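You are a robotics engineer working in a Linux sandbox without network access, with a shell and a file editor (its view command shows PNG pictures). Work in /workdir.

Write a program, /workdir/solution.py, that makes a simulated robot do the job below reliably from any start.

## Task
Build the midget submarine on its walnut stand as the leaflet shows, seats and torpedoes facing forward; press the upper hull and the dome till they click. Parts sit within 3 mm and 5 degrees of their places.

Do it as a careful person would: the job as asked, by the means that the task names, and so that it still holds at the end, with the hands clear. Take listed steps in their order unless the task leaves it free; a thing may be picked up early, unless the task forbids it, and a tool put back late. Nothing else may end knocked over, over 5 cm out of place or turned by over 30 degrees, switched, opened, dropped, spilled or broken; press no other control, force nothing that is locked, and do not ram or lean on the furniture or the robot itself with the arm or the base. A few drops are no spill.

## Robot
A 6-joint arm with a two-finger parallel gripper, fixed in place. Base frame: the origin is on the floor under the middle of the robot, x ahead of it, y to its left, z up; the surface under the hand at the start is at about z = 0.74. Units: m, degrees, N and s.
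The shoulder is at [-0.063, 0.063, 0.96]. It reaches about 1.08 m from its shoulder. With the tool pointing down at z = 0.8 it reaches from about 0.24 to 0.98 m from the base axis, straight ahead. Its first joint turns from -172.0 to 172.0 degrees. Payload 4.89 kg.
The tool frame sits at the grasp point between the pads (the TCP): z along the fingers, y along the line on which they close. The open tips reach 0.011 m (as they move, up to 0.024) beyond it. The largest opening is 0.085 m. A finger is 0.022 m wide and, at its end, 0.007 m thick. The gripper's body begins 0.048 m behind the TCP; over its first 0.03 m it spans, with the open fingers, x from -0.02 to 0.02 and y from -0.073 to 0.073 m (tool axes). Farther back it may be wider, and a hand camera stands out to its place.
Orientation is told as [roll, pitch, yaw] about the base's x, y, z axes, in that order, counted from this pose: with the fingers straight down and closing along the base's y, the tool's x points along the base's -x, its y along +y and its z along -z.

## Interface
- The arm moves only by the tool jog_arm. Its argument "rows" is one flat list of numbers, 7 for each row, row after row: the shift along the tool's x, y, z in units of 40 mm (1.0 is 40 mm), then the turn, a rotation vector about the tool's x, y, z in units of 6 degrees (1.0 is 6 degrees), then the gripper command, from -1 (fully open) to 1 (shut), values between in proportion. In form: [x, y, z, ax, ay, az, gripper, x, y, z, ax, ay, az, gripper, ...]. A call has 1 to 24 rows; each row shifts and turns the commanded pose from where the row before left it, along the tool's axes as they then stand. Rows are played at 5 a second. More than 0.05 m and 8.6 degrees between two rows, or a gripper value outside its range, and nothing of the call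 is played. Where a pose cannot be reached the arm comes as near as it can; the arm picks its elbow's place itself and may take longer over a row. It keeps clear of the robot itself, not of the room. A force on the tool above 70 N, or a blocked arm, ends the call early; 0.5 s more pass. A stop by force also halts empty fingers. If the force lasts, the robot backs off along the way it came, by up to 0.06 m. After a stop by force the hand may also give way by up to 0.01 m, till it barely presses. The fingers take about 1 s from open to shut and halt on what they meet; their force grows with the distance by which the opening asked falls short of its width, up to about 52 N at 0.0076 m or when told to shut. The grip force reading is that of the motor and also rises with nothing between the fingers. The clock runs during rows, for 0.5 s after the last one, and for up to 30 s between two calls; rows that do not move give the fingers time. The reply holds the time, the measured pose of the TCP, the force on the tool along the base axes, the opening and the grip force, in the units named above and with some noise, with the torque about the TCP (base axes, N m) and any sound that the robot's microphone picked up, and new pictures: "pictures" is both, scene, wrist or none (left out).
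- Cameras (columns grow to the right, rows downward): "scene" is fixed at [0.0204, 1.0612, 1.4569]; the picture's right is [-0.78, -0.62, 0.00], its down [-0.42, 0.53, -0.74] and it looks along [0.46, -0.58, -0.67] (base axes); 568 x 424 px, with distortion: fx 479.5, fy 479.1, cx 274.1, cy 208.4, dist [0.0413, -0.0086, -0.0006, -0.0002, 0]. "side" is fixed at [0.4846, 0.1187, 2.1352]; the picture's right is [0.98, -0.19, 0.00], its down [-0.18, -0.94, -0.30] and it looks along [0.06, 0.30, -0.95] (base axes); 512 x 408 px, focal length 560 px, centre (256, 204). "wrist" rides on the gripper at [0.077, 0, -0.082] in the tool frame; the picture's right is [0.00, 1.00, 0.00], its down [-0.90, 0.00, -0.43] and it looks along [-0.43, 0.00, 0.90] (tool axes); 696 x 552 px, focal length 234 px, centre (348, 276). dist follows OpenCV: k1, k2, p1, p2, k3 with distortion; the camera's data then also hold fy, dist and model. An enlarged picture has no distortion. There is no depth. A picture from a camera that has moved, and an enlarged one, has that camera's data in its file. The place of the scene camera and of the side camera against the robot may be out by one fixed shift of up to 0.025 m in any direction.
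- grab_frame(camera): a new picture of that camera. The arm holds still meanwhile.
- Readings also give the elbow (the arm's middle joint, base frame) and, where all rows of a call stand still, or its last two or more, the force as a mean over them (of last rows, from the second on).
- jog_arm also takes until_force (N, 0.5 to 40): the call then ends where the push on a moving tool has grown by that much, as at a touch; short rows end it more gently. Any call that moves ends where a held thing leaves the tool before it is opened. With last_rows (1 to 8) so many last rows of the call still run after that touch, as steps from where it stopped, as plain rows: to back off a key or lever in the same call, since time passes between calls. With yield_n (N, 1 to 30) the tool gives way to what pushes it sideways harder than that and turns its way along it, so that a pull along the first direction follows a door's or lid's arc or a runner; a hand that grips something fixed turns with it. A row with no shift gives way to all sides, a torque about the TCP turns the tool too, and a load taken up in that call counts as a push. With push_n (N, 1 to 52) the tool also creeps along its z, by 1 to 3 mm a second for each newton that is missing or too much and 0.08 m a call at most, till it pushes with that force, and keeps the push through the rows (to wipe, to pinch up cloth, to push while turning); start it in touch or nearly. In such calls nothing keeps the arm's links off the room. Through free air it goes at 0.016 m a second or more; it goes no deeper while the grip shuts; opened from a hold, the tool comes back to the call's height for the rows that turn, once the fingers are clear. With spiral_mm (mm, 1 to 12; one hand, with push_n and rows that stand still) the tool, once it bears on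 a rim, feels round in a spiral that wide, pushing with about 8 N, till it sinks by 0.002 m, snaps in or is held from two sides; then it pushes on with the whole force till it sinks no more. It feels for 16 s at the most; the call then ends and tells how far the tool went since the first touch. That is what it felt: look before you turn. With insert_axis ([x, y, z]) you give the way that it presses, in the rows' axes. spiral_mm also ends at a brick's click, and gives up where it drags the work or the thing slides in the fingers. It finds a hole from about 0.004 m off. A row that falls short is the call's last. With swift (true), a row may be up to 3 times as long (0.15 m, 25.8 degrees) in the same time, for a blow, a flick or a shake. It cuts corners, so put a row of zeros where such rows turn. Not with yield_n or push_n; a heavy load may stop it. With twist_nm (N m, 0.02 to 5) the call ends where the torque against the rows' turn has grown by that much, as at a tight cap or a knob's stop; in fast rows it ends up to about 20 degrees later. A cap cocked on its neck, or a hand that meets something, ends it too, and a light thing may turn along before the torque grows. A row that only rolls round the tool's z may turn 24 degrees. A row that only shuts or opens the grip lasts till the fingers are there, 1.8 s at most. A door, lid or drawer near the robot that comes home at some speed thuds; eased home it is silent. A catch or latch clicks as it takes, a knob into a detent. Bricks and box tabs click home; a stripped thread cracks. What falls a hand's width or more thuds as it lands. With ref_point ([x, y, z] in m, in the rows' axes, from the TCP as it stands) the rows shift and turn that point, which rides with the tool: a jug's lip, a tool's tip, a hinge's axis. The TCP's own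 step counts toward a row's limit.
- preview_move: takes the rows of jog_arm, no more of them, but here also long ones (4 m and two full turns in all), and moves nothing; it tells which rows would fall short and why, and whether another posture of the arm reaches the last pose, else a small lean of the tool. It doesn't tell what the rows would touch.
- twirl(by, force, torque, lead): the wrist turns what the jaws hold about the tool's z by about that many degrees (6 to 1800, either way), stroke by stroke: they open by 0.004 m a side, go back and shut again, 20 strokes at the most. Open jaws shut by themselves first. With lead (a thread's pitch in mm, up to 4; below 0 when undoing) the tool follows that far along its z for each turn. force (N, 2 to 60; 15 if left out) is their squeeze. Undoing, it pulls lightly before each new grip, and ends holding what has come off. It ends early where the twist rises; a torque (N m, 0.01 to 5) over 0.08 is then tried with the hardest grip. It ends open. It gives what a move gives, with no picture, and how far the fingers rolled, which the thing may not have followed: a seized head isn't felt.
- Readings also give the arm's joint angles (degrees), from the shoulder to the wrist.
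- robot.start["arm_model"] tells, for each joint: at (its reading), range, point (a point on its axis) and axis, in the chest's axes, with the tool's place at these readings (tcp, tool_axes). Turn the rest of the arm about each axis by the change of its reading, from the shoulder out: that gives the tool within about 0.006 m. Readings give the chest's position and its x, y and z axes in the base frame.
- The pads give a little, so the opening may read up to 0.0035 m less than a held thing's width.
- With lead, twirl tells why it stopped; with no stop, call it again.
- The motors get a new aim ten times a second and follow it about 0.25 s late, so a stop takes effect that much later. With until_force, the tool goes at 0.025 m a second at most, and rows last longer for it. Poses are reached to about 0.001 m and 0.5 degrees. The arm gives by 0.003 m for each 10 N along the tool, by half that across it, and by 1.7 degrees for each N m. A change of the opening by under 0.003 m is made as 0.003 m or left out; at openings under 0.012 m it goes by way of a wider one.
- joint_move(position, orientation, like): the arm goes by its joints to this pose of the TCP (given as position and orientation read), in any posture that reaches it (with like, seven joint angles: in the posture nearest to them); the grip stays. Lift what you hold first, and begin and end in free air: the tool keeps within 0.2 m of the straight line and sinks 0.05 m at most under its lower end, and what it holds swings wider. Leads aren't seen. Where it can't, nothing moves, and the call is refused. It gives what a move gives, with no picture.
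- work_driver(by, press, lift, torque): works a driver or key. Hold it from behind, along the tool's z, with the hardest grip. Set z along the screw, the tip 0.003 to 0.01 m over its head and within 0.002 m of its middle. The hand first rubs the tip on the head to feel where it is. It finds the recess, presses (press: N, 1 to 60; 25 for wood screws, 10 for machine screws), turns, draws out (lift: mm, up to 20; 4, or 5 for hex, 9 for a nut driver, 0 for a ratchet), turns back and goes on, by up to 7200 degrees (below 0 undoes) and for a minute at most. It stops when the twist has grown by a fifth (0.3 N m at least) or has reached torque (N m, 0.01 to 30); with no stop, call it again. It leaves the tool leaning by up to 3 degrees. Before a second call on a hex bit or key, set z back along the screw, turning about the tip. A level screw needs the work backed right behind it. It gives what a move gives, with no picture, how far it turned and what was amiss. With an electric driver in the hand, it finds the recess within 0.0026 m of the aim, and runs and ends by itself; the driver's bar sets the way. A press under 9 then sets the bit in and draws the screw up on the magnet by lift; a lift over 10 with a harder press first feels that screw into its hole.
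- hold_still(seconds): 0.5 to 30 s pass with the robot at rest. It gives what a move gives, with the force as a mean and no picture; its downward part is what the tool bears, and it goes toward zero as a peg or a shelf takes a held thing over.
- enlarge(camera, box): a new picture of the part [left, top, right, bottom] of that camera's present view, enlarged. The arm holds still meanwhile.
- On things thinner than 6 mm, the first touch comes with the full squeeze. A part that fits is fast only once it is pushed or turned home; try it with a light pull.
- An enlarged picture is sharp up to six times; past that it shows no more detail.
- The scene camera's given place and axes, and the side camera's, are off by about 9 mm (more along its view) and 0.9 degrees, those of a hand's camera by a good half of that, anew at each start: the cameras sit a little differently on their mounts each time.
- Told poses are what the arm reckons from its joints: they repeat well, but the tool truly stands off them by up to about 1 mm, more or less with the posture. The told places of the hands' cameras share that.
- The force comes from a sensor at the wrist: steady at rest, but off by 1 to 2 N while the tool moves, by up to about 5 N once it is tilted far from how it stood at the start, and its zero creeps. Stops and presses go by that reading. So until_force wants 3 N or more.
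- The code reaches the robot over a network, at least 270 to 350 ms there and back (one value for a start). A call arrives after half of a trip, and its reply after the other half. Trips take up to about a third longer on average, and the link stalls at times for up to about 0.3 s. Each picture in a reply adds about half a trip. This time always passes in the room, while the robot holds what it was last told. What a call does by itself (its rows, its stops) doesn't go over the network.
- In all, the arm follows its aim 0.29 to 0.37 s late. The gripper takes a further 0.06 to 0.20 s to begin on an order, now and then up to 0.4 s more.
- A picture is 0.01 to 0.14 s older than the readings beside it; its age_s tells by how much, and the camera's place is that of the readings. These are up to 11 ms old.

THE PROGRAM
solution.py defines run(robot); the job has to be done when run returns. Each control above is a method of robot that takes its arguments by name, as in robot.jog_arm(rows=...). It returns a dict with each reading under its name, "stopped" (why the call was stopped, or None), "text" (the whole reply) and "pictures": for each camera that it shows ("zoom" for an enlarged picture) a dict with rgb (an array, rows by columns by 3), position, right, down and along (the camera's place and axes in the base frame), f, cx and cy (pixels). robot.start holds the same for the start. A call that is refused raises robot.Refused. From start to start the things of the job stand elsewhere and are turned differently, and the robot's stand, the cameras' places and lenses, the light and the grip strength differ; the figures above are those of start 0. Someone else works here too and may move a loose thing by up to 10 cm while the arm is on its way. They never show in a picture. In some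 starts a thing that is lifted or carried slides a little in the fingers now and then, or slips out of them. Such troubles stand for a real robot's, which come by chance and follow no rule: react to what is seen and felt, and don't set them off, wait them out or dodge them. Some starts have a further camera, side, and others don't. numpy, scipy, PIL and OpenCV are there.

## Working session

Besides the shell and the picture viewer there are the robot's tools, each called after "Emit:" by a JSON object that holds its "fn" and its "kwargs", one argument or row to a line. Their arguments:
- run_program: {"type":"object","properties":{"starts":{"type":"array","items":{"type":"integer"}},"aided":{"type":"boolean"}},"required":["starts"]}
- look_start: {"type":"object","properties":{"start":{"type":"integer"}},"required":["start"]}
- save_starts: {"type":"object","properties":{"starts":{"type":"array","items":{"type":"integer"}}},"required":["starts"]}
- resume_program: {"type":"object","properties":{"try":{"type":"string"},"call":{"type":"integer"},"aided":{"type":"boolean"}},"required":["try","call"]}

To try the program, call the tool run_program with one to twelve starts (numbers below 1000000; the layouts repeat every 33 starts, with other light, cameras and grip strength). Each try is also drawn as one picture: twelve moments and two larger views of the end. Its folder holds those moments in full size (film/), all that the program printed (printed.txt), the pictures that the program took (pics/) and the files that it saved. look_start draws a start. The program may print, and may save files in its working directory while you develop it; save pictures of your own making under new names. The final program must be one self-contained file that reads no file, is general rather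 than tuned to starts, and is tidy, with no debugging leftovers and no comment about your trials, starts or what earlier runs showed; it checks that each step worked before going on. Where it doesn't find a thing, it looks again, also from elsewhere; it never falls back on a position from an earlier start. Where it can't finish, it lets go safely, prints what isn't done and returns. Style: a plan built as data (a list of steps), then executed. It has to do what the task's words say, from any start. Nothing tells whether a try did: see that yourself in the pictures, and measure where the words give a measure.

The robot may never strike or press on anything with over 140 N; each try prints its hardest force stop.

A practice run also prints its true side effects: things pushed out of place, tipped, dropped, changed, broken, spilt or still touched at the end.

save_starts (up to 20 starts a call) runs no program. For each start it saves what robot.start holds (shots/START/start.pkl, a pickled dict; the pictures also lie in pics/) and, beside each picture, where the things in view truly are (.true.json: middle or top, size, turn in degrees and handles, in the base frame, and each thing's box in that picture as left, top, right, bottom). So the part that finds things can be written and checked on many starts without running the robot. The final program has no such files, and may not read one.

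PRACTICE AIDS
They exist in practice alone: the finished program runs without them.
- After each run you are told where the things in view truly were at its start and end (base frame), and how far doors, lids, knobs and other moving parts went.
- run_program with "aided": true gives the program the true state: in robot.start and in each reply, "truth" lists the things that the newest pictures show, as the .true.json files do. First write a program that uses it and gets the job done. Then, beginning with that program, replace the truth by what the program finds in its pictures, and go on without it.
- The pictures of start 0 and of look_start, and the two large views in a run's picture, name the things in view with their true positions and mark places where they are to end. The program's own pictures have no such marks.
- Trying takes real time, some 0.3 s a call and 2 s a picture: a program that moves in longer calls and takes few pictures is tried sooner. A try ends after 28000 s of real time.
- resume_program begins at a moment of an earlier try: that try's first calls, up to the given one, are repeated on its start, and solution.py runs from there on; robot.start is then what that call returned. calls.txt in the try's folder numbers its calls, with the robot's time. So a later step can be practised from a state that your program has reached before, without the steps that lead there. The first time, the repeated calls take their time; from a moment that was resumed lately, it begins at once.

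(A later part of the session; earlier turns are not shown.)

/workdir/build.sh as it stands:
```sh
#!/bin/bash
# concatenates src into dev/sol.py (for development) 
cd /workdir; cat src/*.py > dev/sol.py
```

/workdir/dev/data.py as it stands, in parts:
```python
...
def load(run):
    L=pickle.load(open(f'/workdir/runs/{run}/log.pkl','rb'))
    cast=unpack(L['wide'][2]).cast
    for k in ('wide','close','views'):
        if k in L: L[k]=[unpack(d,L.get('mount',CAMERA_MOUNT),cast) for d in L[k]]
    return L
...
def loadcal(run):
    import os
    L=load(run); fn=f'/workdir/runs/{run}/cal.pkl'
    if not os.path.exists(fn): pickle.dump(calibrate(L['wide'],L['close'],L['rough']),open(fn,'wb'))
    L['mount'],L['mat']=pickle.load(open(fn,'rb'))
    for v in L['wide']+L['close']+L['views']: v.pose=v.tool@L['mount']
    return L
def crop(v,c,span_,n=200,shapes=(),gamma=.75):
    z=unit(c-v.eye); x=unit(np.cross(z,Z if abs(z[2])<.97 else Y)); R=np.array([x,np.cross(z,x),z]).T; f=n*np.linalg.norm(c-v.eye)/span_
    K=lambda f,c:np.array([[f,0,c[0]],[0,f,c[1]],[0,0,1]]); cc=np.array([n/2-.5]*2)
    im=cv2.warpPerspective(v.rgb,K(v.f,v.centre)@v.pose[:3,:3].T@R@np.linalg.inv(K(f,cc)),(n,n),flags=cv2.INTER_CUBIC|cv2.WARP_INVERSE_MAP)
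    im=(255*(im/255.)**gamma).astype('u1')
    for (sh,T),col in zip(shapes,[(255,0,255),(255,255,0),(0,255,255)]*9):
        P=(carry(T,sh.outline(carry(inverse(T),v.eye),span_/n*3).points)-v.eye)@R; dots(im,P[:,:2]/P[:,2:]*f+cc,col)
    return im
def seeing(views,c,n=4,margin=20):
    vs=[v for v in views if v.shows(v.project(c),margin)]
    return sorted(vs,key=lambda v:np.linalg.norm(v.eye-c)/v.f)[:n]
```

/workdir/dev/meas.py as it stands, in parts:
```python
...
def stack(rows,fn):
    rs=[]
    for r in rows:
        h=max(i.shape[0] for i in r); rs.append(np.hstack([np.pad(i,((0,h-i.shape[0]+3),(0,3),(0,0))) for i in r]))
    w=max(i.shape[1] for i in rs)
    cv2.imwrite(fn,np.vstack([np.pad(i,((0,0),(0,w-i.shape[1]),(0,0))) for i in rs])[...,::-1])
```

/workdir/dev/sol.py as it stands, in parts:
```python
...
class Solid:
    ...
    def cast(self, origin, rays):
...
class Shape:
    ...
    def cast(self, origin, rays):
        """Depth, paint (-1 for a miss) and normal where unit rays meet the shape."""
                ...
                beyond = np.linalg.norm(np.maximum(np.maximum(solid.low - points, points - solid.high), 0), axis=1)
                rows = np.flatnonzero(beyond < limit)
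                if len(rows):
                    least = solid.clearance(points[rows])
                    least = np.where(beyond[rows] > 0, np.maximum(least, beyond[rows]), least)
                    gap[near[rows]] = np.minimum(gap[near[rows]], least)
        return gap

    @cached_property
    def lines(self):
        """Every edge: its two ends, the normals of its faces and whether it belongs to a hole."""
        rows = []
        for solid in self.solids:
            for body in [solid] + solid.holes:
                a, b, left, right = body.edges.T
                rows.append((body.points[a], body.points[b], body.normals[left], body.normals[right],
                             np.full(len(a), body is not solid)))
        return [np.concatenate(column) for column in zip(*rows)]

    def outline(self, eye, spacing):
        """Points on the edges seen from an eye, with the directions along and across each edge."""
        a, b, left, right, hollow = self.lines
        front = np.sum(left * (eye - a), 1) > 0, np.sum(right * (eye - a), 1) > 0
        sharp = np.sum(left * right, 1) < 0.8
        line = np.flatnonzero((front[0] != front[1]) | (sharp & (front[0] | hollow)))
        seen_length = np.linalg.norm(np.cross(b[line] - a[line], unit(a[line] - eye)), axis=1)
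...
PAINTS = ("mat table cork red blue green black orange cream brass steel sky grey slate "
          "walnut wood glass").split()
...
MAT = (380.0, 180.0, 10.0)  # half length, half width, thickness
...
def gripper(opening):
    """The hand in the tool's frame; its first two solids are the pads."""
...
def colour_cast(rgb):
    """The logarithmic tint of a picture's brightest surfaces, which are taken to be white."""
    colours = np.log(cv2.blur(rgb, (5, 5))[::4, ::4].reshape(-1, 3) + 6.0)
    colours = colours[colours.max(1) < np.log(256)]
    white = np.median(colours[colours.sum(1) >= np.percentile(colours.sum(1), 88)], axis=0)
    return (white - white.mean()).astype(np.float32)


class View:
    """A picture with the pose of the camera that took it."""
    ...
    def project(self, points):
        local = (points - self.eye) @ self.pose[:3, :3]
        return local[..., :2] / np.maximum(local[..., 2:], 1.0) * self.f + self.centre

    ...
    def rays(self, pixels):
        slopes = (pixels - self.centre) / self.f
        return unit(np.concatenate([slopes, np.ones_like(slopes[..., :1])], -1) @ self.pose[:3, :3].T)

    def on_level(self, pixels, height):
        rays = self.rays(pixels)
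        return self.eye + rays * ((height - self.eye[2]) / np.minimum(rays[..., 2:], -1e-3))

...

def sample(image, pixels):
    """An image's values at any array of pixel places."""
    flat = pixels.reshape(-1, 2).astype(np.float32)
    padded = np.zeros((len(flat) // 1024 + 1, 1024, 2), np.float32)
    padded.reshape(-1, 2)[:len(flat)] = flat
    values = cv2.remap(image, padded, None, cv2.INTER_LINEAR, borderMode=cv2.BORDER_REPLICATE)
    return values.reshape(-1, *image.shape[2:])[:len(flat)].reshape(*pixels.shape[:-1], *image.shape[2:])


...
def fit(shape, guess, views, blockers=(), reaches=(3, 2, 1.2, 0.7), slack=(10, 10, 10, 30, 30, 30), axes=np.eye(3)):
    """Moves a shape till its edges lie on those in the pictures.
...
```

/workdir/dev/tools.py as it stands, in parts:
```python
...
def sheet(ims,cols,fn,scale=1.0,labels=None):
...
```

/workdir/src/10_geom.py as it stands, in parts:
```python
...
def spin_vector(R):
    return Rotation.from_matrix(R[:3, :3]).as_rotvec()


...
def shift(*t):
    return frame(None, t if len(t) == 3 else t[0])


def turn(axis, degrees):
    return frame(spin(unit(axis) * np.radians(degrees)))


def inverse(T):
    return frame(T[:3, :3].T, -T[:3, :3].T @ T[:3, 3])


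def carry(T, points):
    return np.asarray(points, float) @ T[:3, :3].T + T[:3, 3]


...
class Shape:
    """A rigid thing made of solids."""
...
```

```bash
cd /workdir; cat >> dev/data.py <<'E'
import json
NAMES={'lower hull':lower_hull,'blue electric motor':motor,'green diesel engine':engine,'cream bulkhead':bulkhead,'crew seat':seat,'red battery bank':battery,'conning tower':tower,'silver periscope':periscope,'black air mast':mast,'bow casing':casing,'tail fin':fin,'ring propeller':propeller,'red-nosed torpedo':torpedo}
def truth(k):
    T={}
    for fn in glob.glob(f'/workdir/shots/{k%33}/pics/*.true.json'):
        for t in json.load(open(fn))['things']: T[(t['name'],tuple(t['centre']))]=t
    return list(T.values())
E
cat > /tmp/g.py <<'E'
import sys; sys.path.insert(0,'/workdir/dev')
from data import *
print({t['name']:t['size'] for t in truth(9)})
SH={f:Shape(f()) for f in list(NAMES.values())+[stand,nameplate,upper_hull,dome]}
ims=[]; OUT={}
for k in (9,2,10,27):
    L=loadcal(f'008_start{k}'); mat=L['mat']; V=L['views']+L['close']; things=[]
    for t in truth(k):
        if t['tilt']>3: continue
        sh=SH[NAMES[t['name']]]; things.append((NAMES[t['name']],shift(np.array(t['centre'])*1000)@turn(Z,t['yaw'])@shift(-sh.middle)))
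    things+=[(stand,mat),(nameplate,mat@shift(150,-65,0)),(torpedo,mat@shift(108,150,14.6))]
    if k!=10: things+=[(upper_hull,mat@shift(190,-130,0))]
    if k==9: things+=[(dome,mat@shift(208,53,0))]
    out=[]
    for f,T in things:
        sh=SH[f]; c=carry(T,sh.middle); vs=seeing(V,c,6 if sh.radius>60 else 4); t=time.time()
        if len(vs)<2: continue
        r=fit(sh,T,vs); d=inverse(T)@r.pose
        if k in(10,27):
            print(k,f.__name__,len(vs),carry(d,sh.middle)-sh.middle,np.degrees(spin_vector(d)),round(r.support,2),round(time.time()-t,2))
            ims.append(crop(vs[0],c,sh.radius*2.4,200,[(sh,r.pose)]))
        out.append((f.__name__,r.pose))
    OUT[f'008_start{k}']=out
pickle.dump(OUT,open('/workdir/dev/labels.pkl','wb'))
sheet(ims,8,'/tmp/a.png')
E
python /tmp/g.py
```

```text
{'lower hull': [0.346, 0.119, 0.041], 'blue electric motor': [0.023, 0.025, 0.029], 'green diesel engine': [0.035, 0.025, 0.028], 'cream bulkhead': [0.004, 0.039, 0.032], 'crew seat': [0.021, 0.025, 0.029], 'red battery bank': [0.027, 0.025, 0.025], 'conning tower': [0.083, 0.03, 0.038], 'silver periscope': [0.011, 0.011, 0.07], 'black air mast': [0.016, 0.016, 0.044], 'bow casing': [0.062, 0.018, 0.013], 'tail fin': [0.028, 0.013, 0.034], 'ring propeller': [0.012, 0.03, 0.029], 'red-nosed torpedo': [0.202, 0.017, 0.017]}
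10 lower_hull 2 [0.72 0.68 1.01] [-0.02 -0.02 -0.01] 0.72 0.11
10 motor 4 [-0.49  0.44  1.38] [ 0.67 -0.46 -0.22] 0.69 0.07
10 engine 4 [-0.06 -0.23  1.45] [ 0.83  0.13 -0.54] 0.7 0.09
10 bulkhead 4 [-0.56  0.23  0.39] [-0.1   0.12  0.17] 0.72 0.03
10 seat 4 [-0.56 -0.6   0.53] [-0.71  0.54  0.43] 0.67 0.06
10 battery 4 [-0.26  0.28  2.26] [ 0.76  0.07 -0.16] 0.76 0.06
10 bulkhead 4 [0.15 0.22 0.42] [-0.04  0.25  0.16] 0.78 0.03
10 seat 4 [-0.01  0.5   0.55] [ 0.76 -0.54  0.73] 0.67 0.05
10 battery 4 [-0.29 -0.29  1.96] [-0.8  -0.11 -0.2 ] 0.77 0.06
10 tower 4 [0.45 0.03 0.38] [-0.03 -0.04 -0.36] 0.82 0.05
10 periscope 4 [0.24 0.29 0.31] [-0.02 -0.02  4.64] 0.69 0.03
10 mast 4 [-0.69 -0.28  0.2 ] [-0.32  0.34  0.96] 0.74 0.03
10 casing 4 [-0.28  0.12  0.32] [0.32 0.06 0.42] 0.81 0.03
10 fin 4 [-0.51  0.29  0.29] [-0.07  0.26 -0.3 ] 0.77 0.04
10 propeller 4 [-0.17  0.31  0.15] [3.7  0.04 1.09] 0.62 0.04
10 torpedo 5 [-0.45 -0.25 -0.23] [-0.36  0.13 -0.01] 0.79 0.03
10 stand 6 [-0.26  0.29 -0.36] [-0.14 -0.   -0.05] 0.66 0.09
10 nameplate 4 [-0.16  0.28  1.49] [-0.29  0.34  0.06] 0.81 0.03
10 torpedo 5 [ 3.75  0.21 -0.22] [ 2.83 -0.   -0.05] 0.72 0.03
27 lower_hull 2 [ 1.36 -0.51  0.15] [ 0.17 -0.11 -0.  ] 0.59 0.06
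27 motor 4 [-0.95  0.43  1.08] [-1.62  0.02 -0.46] 0.65 0.06
27 engine 4 [ 0.94 -0.34  1.03] [ 0.61 -0.06 -0.04] 0.6 0.08
27 bulkhead 4 [ 1.64 -0.32  1.17] [-0.23  0.04 -0.03] 0.68 0.03
27 seat 4 [-0.19  1.19  0.97] [-0.74 -0.04  0.14] 0.64 0.05
27 battery 4 [0.01 0.95 1.85] [-0.05  0.8   0.37] 0.75 0.06
27 bulkhead 4 [1.72 0.42 1.04] [ 0.3   0.1  -0.13] 0.75 0.03
27 seat 3 [1.   0.74 0.97] [0.3  1.18 0.07] 0.61 0.03
27 battery 4 [0.95 0.2  2.01] [0.65 0.46 0.44] 0.76 0.05
27 periscope 4 [ 0.93 -0.26  0.89] [  0.06   0.   -12.14] 0.66 0.03
27 mast 2 [ 0.32 -1.38  0.77] [ 0.93 -0.71 10.99] 0.59 0.01
27 casing 4 [ 0.64 -0.31  1.23] [ 1.66  0.1  -0.13] 0.75 0.03
27 fin 2 [-1.99  0.1   2.12] [-0.3   0.1  -0.01] 0.74 0.02
27 propeller 4 [-1.3  -0.31  0.39] [-3.73 -0.33 -0.86] 0.59 0.04
27 torpedo 5 [ 0.96 -0.27  0.01] [-7.34 -0.17 -0.1 ] 0.75 0.03
27 stand 3 [0.24 0.09 0.31] [-0.31 -0.12 -0.05] 0.59 0.04
27 nameplate 4 [-0.27  0.24  1.97] [-0.35  0.22  0.17] 0.75 0.02
27 torpedo 4 [3.83 0.46 0.23] [-3.45  0.08 -0.09] 0.76 0.02
27 upper_hull 4 [ 0.18 -0.48 -0.25] [-0.89  0.73 -0.21] 0.15 0.05
```

View /tmp/a.png

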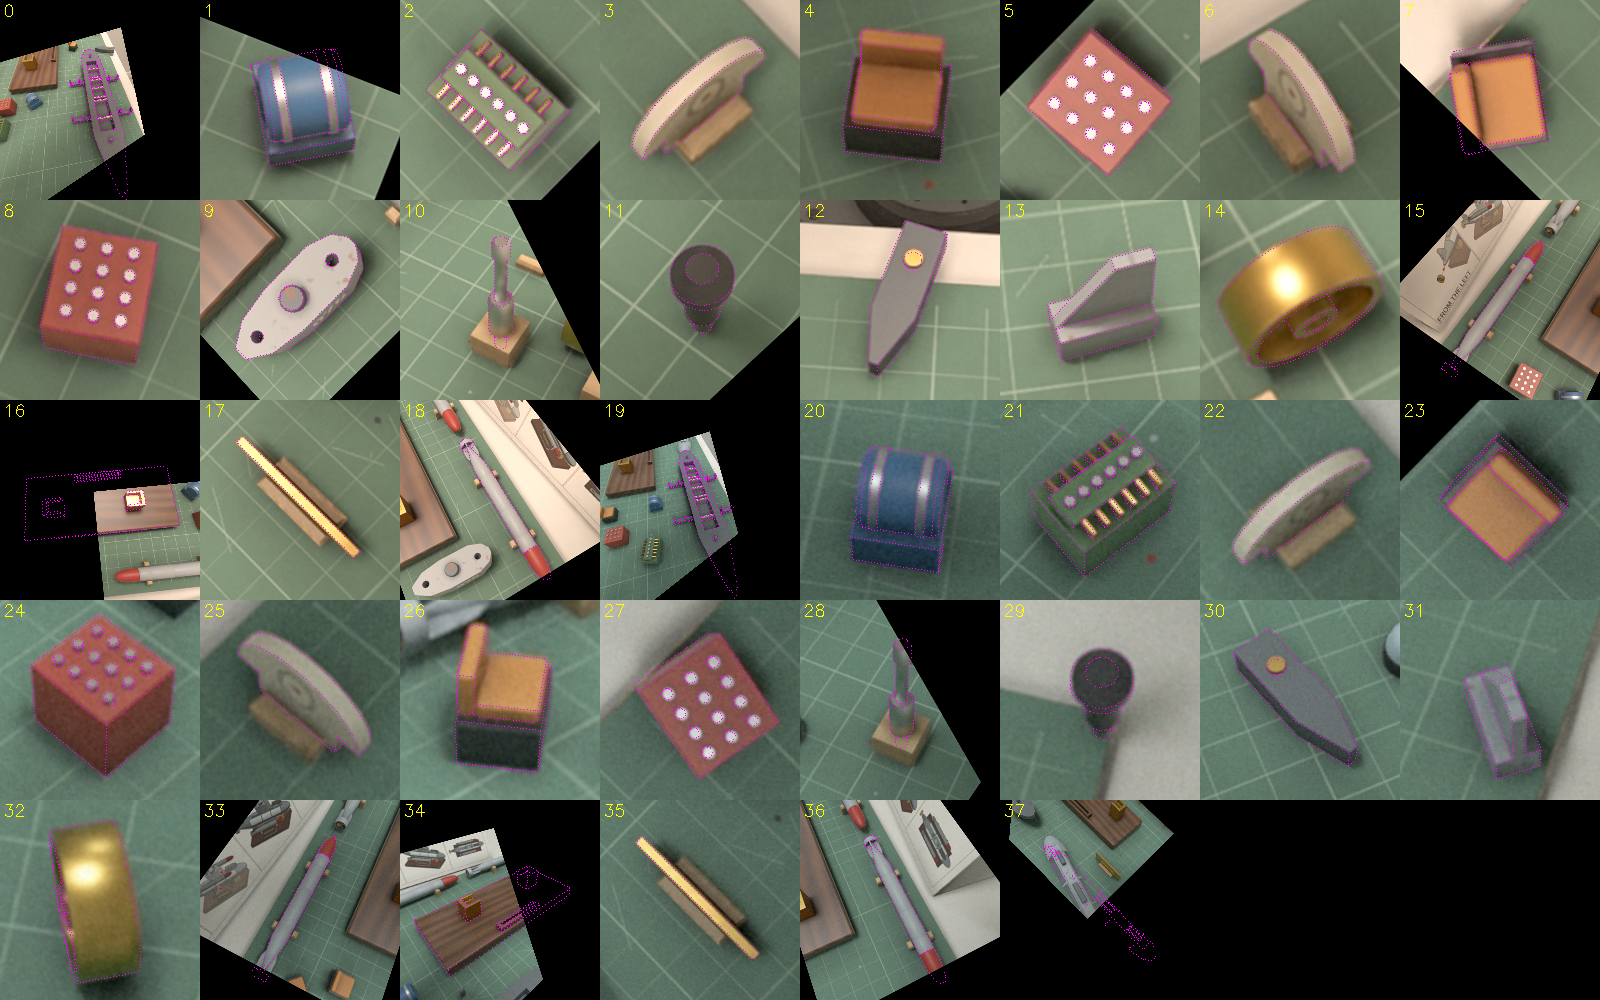

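```bash
cd /workdir; python - <<'E'
p='/workdir/src/40_camera.py'; s=open(p).read()
s=s.replace('''def sample(image''','''    @cached_property
    def colours(self):
        """Red and blue against green, and the brightness against that of the mat, all logarithmic."""
        red, green, blue = np.moveaxis(self.tones, 2, 0)
        light, mat = (red + green + blue) / 3, self.greenness > 0
        level = np.percentile(light[mat], 60) if mat.mean() > 0.04 else np.percentile(light, 80) - 0.65
        return np.dstack([red - green, blue - green, light - level])


def sample(image''').replace('''.astype(np.float32)


    @cached_property''','''.astype(np.float32)

    @cached_property''')
open(p,'w').write(s)
E
./build.sh; cat > dev/colours.py <<'E'
import sys; sys.path.insert(0,'/workdir/dev')
from data import *
import sol
def gather(views,things,mat,D,step=3):
    for v in views:
        px=np.stack(np.meshgrid(np.arange(2,694,step),np.arange(2,550,step)),-1); rays=v.rays(px.reshape(-1,2).astype(float))
        depth=np.full(len(rays),np.inf); lab=np.full(len(rays),-1)
        for sh,T in things+[(gripper(round(v.opening)),v.tool)]:
            Ti=inverse(T); d,p,_=sh.cast(carry(Ti,v.eye),rays@Ti[:3,:3].T)
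            if T is v.tool: p=p*0+99
            m=d<depth; depth[m]=d[m]; lab[m]=p[m]
        g=carry(inverse(mat),v.on_level(px.reshape(-1,2).astype(float),mat[2,3])); out=(np.abs(g[:,:2])-MAT[:2])
        free=lab<0
        lab[free&(out.max(1)<-2)&(cv2.blur(v.greenness,(9,9))[px[...,1],px[...,0]].ravel()>.7)]=0
        lab[free&(out[:,0]>15)&(out[:,0]<120)&(out[:,1]<0)&(cv2.erode(v.colours[...,2],np.ones((9,9)))[px[...,1],px[...,0]].ravel()>.1)]=1
        lab=lab.reshape(px.shape[:2]); l8=(lab+1).astype('u1'); k=np.ones((2,2)); pure=cv2.erode(l8,k)==cv2.dilate(l8,k)
        C=v.colours[px[...,1],px[...,0]]
        for p in range(len(PAINTS)):
            c=C[(lab==p)&pure]
            if len(c): D.setdefault(PAINTS[p],[]).append(c[np.random.permutation(len(c))[:400]])
def plot(D):
    ims=[]
    for n,c in D.items():
        c=np.concatenate(c); print(n,len(c),np.median(c,0),1.48*np.median(np.abs(c-np.median(c,0)),0))
        im=np.zeros((200,400,3),'u1')+30; im[100,:200]=im[:,100]=im[:,300]=90; im[100,200:]=90
        s=70 if n in('red','blue','orange','brass','wood','walnut','green') else 250
        for xs,ys,o in((c[:,0]*s,c[:,1]*s,100),(c[:,2]*70,c[:,1]*s,300)):
            H=np.histogram2d(100-ys,xs+100,200,[[0,200],[0,200]])[0]; im[:,o-100:o+100,1]=np.maximum(im[:,o-100:o+100,1],255*(H/H.max())**.35)
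        ims.append(im)
    sheet(ims,4,'/tmp/a.png',labels=list(D))
if __name__=='__main__':
    D={}; LB=pickle.load(open('/workdir/dev/labels.pkl','rb'))
    for run,things in LB.items():
        L=loadcal(run); th=[(Shape(getattr(sol,n)()),T) for n,T in things if not(n=='upper_hull' and '27' in run)]
        gather(L['views']+L['close'],th,L['mat'],D)
    pickle.dump(D,open('/workdir/dev/col.pkl','wb')); plot(D)
E
python dev/colours.py
```

```text
mat 33600 [-0.29 -0.11 -0.02] [0.02 0.02 0.12]
table 23315 [ 0.  -0.   0.7] [0.01 0.01 0.15]
black 7894 [-0.13 -0.03 -1.05] [0.12 0.06 0.36]
steel 5206 [-0.04 -0.05 -0.06] [0.1  0.09 0.25]
sky 1271 [-0.17  0.07  0.47] [0.02 0.01 0.22]
grey 20747 [-0.06  0.06  0.33] [0.02 0.02 0.25]
slate 18283 [-0.07  0.08 -0.14] [0.02 0.02 0.17]
glass 3795 [-0.14  0.01 -0.17] [0.07 0.03 0.13]
red 16737 [ 0.72 -0.1  -0.35] [0.14 0.07 0.41]
green 7372 [-0.32 -0.33 -0.58] [0.08 0.05 0.36]
orange 8444 [ 0.4  -0.48  0.11] [0.03 0.07 0.21]
brass 17663 [ 0.25 -0.73 -0.6 ] [0.21 0.27 0.8 ]
walnut 20224 [ 0.24 -0.15 -0.32] [0.09 0.08 0.25]
blue 4739 [-0.46  0.33 -0.56] [0.1  0.05 0.44]
cream 12508 [ 0.03 -0.1   0.07] [0.02 0.04 0.5 ]
```

View /tmp/a.png

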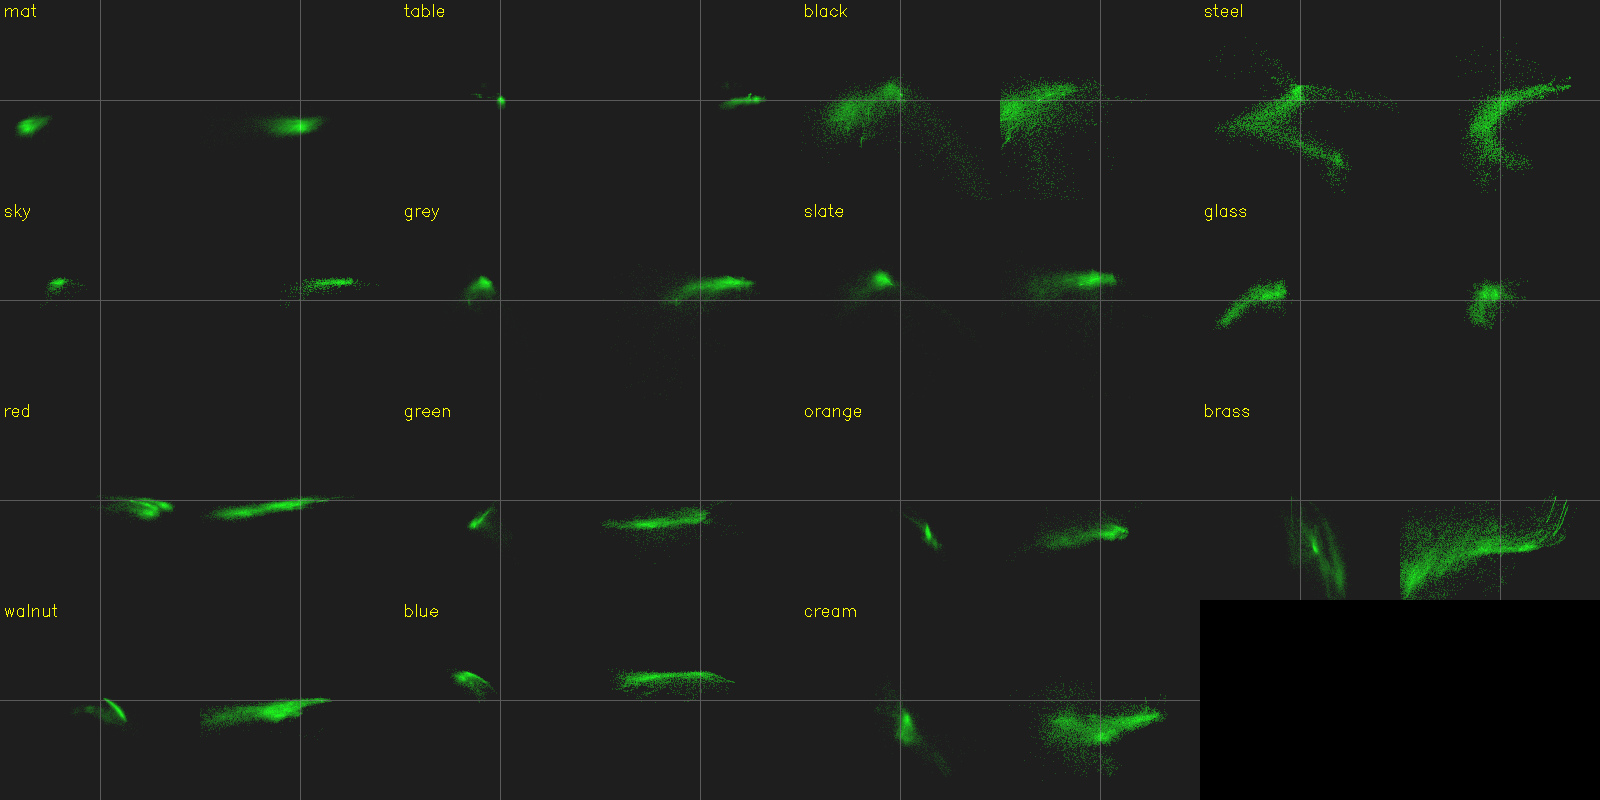

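```bash
cd /workdir; cat > dev/tubes.py <<'E'
import pickle,numpy as np
D=pickle.load(open('/workdir/dev/col.pkl','rb'))
for n,c in D.items():
    c=np.concatenate(c); l0,l1=np.percentile(c[:,2],(3,97)); s=np.clip((c[:,2]-l0)/(l1-l0),0,1); A=np.c_[1-s,s]; M=[];S=[]
    for k in (0,1):
        w=np.ones(len(c))
        for it in range(20):
            m=np.linalg.lstsq(A*w[:,None],c[:,k]*w,rcond=None)[0]; r=np.abs(c[:,k]-A@m); w=1/np.sqrt(r+.01)
        M.append(m); S.append([max(.02,np.hypot(np.percentile(r[q],75),.012)) for q in (c[:,2]<np.percentile(c[:,2],25),c[:,2]>np.percentile(c[:,2],65))])
    print('    "%s": ((%.2f, %.2f, %.2f, %.2f, %.2f), (%.2f, %.2f, %.2f, %.2f, %.2f)),'%(n,l0,M[0][0],M[1][0],S[0][0],S[1][0],l1,M[0][1],M[1][1],S[0][1],S[1][1]))
E
python dev/tubes.py; cat > /tmp/g.py <<'E'
import sys; sys.path.insert(0,'/workdir/dev')
from data import *
for k in (10,27,2):
  L=loadcal(f'008_start{k}'); mat=L['mat']
  for n,P in (('block top',(352,82,13.2)),('block side',(345,65,6)),('rest',(150,-73.7,4)),('cork',(100,-180,-5)),('cork',(380,0,-5))):
    c=carry(mat,P); print(k,n,[sample(v.colours,v.project(c)[None])[0].round(2).tolist() for v in seeing(L['views'],c,3)])
E
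python /tmp/g.py | sed -E 's/([0-9]\.[0-9]{2})[0-9]+/\1/g'
```

```text
    "mat": ((-0.43, -0.28, -0.11, 0.03, 0.03), (0.20, -0.29, -0.10, 0.03, 0.02)),
    "table": ((0.39, 0.01, -0.01, 0.02, 0.02), (0.87, 0.00, 0.00, 0.02, 0.02)),
    "black": ((-1.49, -0.23, -0.07, 0.06, 0.05), (-0.25, 0.03, 0.04, 0.10, 0.06)),
    "steel": ((-0.39, -0.11, -0.12, 0.15, 0.08), (0.77, 0.03, 0.08, 0.08, 0.04)),
    "sky": ((-0.03, -0.19, 0.05, 0.02, 0.02), (0.74, -0.15, 0.08, 0.02, 0.02)),
    "grey": ((-0.38, -0.10, 0.03, 0.03, 0.03), (0.67, -0.05, 0.08, 0.02, 0.02)),
    "slate": ((-0.92, -0.11, 0.05, 0.05, 0.03), (0.17, -0.06, 0.09, 0.02, 0.02)),
    "glass": ((-0.39, -0.21, -0.02, 0.10, 0.05), (0.13, -0.09, 0.04, 0.05, 0.03)),
    "red": ((-1.07, 0.72, -0.21, 0.10, 0.04), (0.17, 0.73, -0.01, 0.18, 0.04)),
    "green": ((-1.13, -0.42, -0.39, 0.06, 0.04), (0.06, -0.23, -0.26, 0.06, 0.07)),
    "orange": ((-0.73, 0.46, -0.60, 0.07, 0.09), (0.35, 0.38, -0.44, 0.02, 0.06)),
    "brass": ((-1.40, 0.55, -1.07, 0.09, 0.23), (0.79, 0.02, -0.42, 0.09, 0.16)),
    "walnut": ((-1.25, 0.26, -0.28, 0.23, 0.08), (0.22, 0.23, -0.06, 0.09, 0.07)),
    "blue": ((-1.07, -0.56, 0.30, 0.10, 0.07), (0.21, -0.34, 0.36, 0.09, 0.05)),
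    "cream": ((-0.67, 0.03, -0.13, 0.03, 0.06), (0.76, 0.02, -0.08, 0.02, 0.02)),
10 block top [[0.12, -0.20, 0.49], [0.14, -0.27, 0.33], [0.14, -0.21, 0.44]]
10 block side [[0.09, -0.23, -0.03], [0.15, -0.25, 0.31], [0.15, -0.34, -0.41]]
10 rest [[0.11, -0.30, -0.46], [0.10, -0.30, -0.37], [0.09, -0.25, -0.25]]
10 cork []
10 cork [[0.01, -0.10, -0.00], [-0.28, -0.10, 0.14], [-0.28, -0.12, 0.01]]
27 block top [[0.12, -0.20, 0.54], [0.17, -0.25, 0.40], [0.14, -0.25, 0.46]]
27 block side [[0.11, -0.18, 0.41], [0.18, -0.25, 0.37], [0.15, -0.33, -0.43]]
27 rest [[0.10, -0.27, -0.40], [0.10, -0.30, -0.25]]
27 cork []
27 cork [[0.01, -0.07, -0.09], [-0.28, -0.10, 0.12], [-0.28, -0.12, 0.01]]
2 block top [[0.15, -0.25, 0.46], [0.14, -0.25, 0.56], [0.15, -0.23, 0.5]]
2 block side [[0.12, -0.31, -0.50], [0.15, -0.28, -0.40], [0.09, -0.28, -0.40]]
2 rest [[-0.07, -0.18, -0.28], [0.07, -0.23, -0.07]]
2 cork []
2 cork [[0.05, -0.09, -0.15], [-0.28, -0.10, 0.01]]
```

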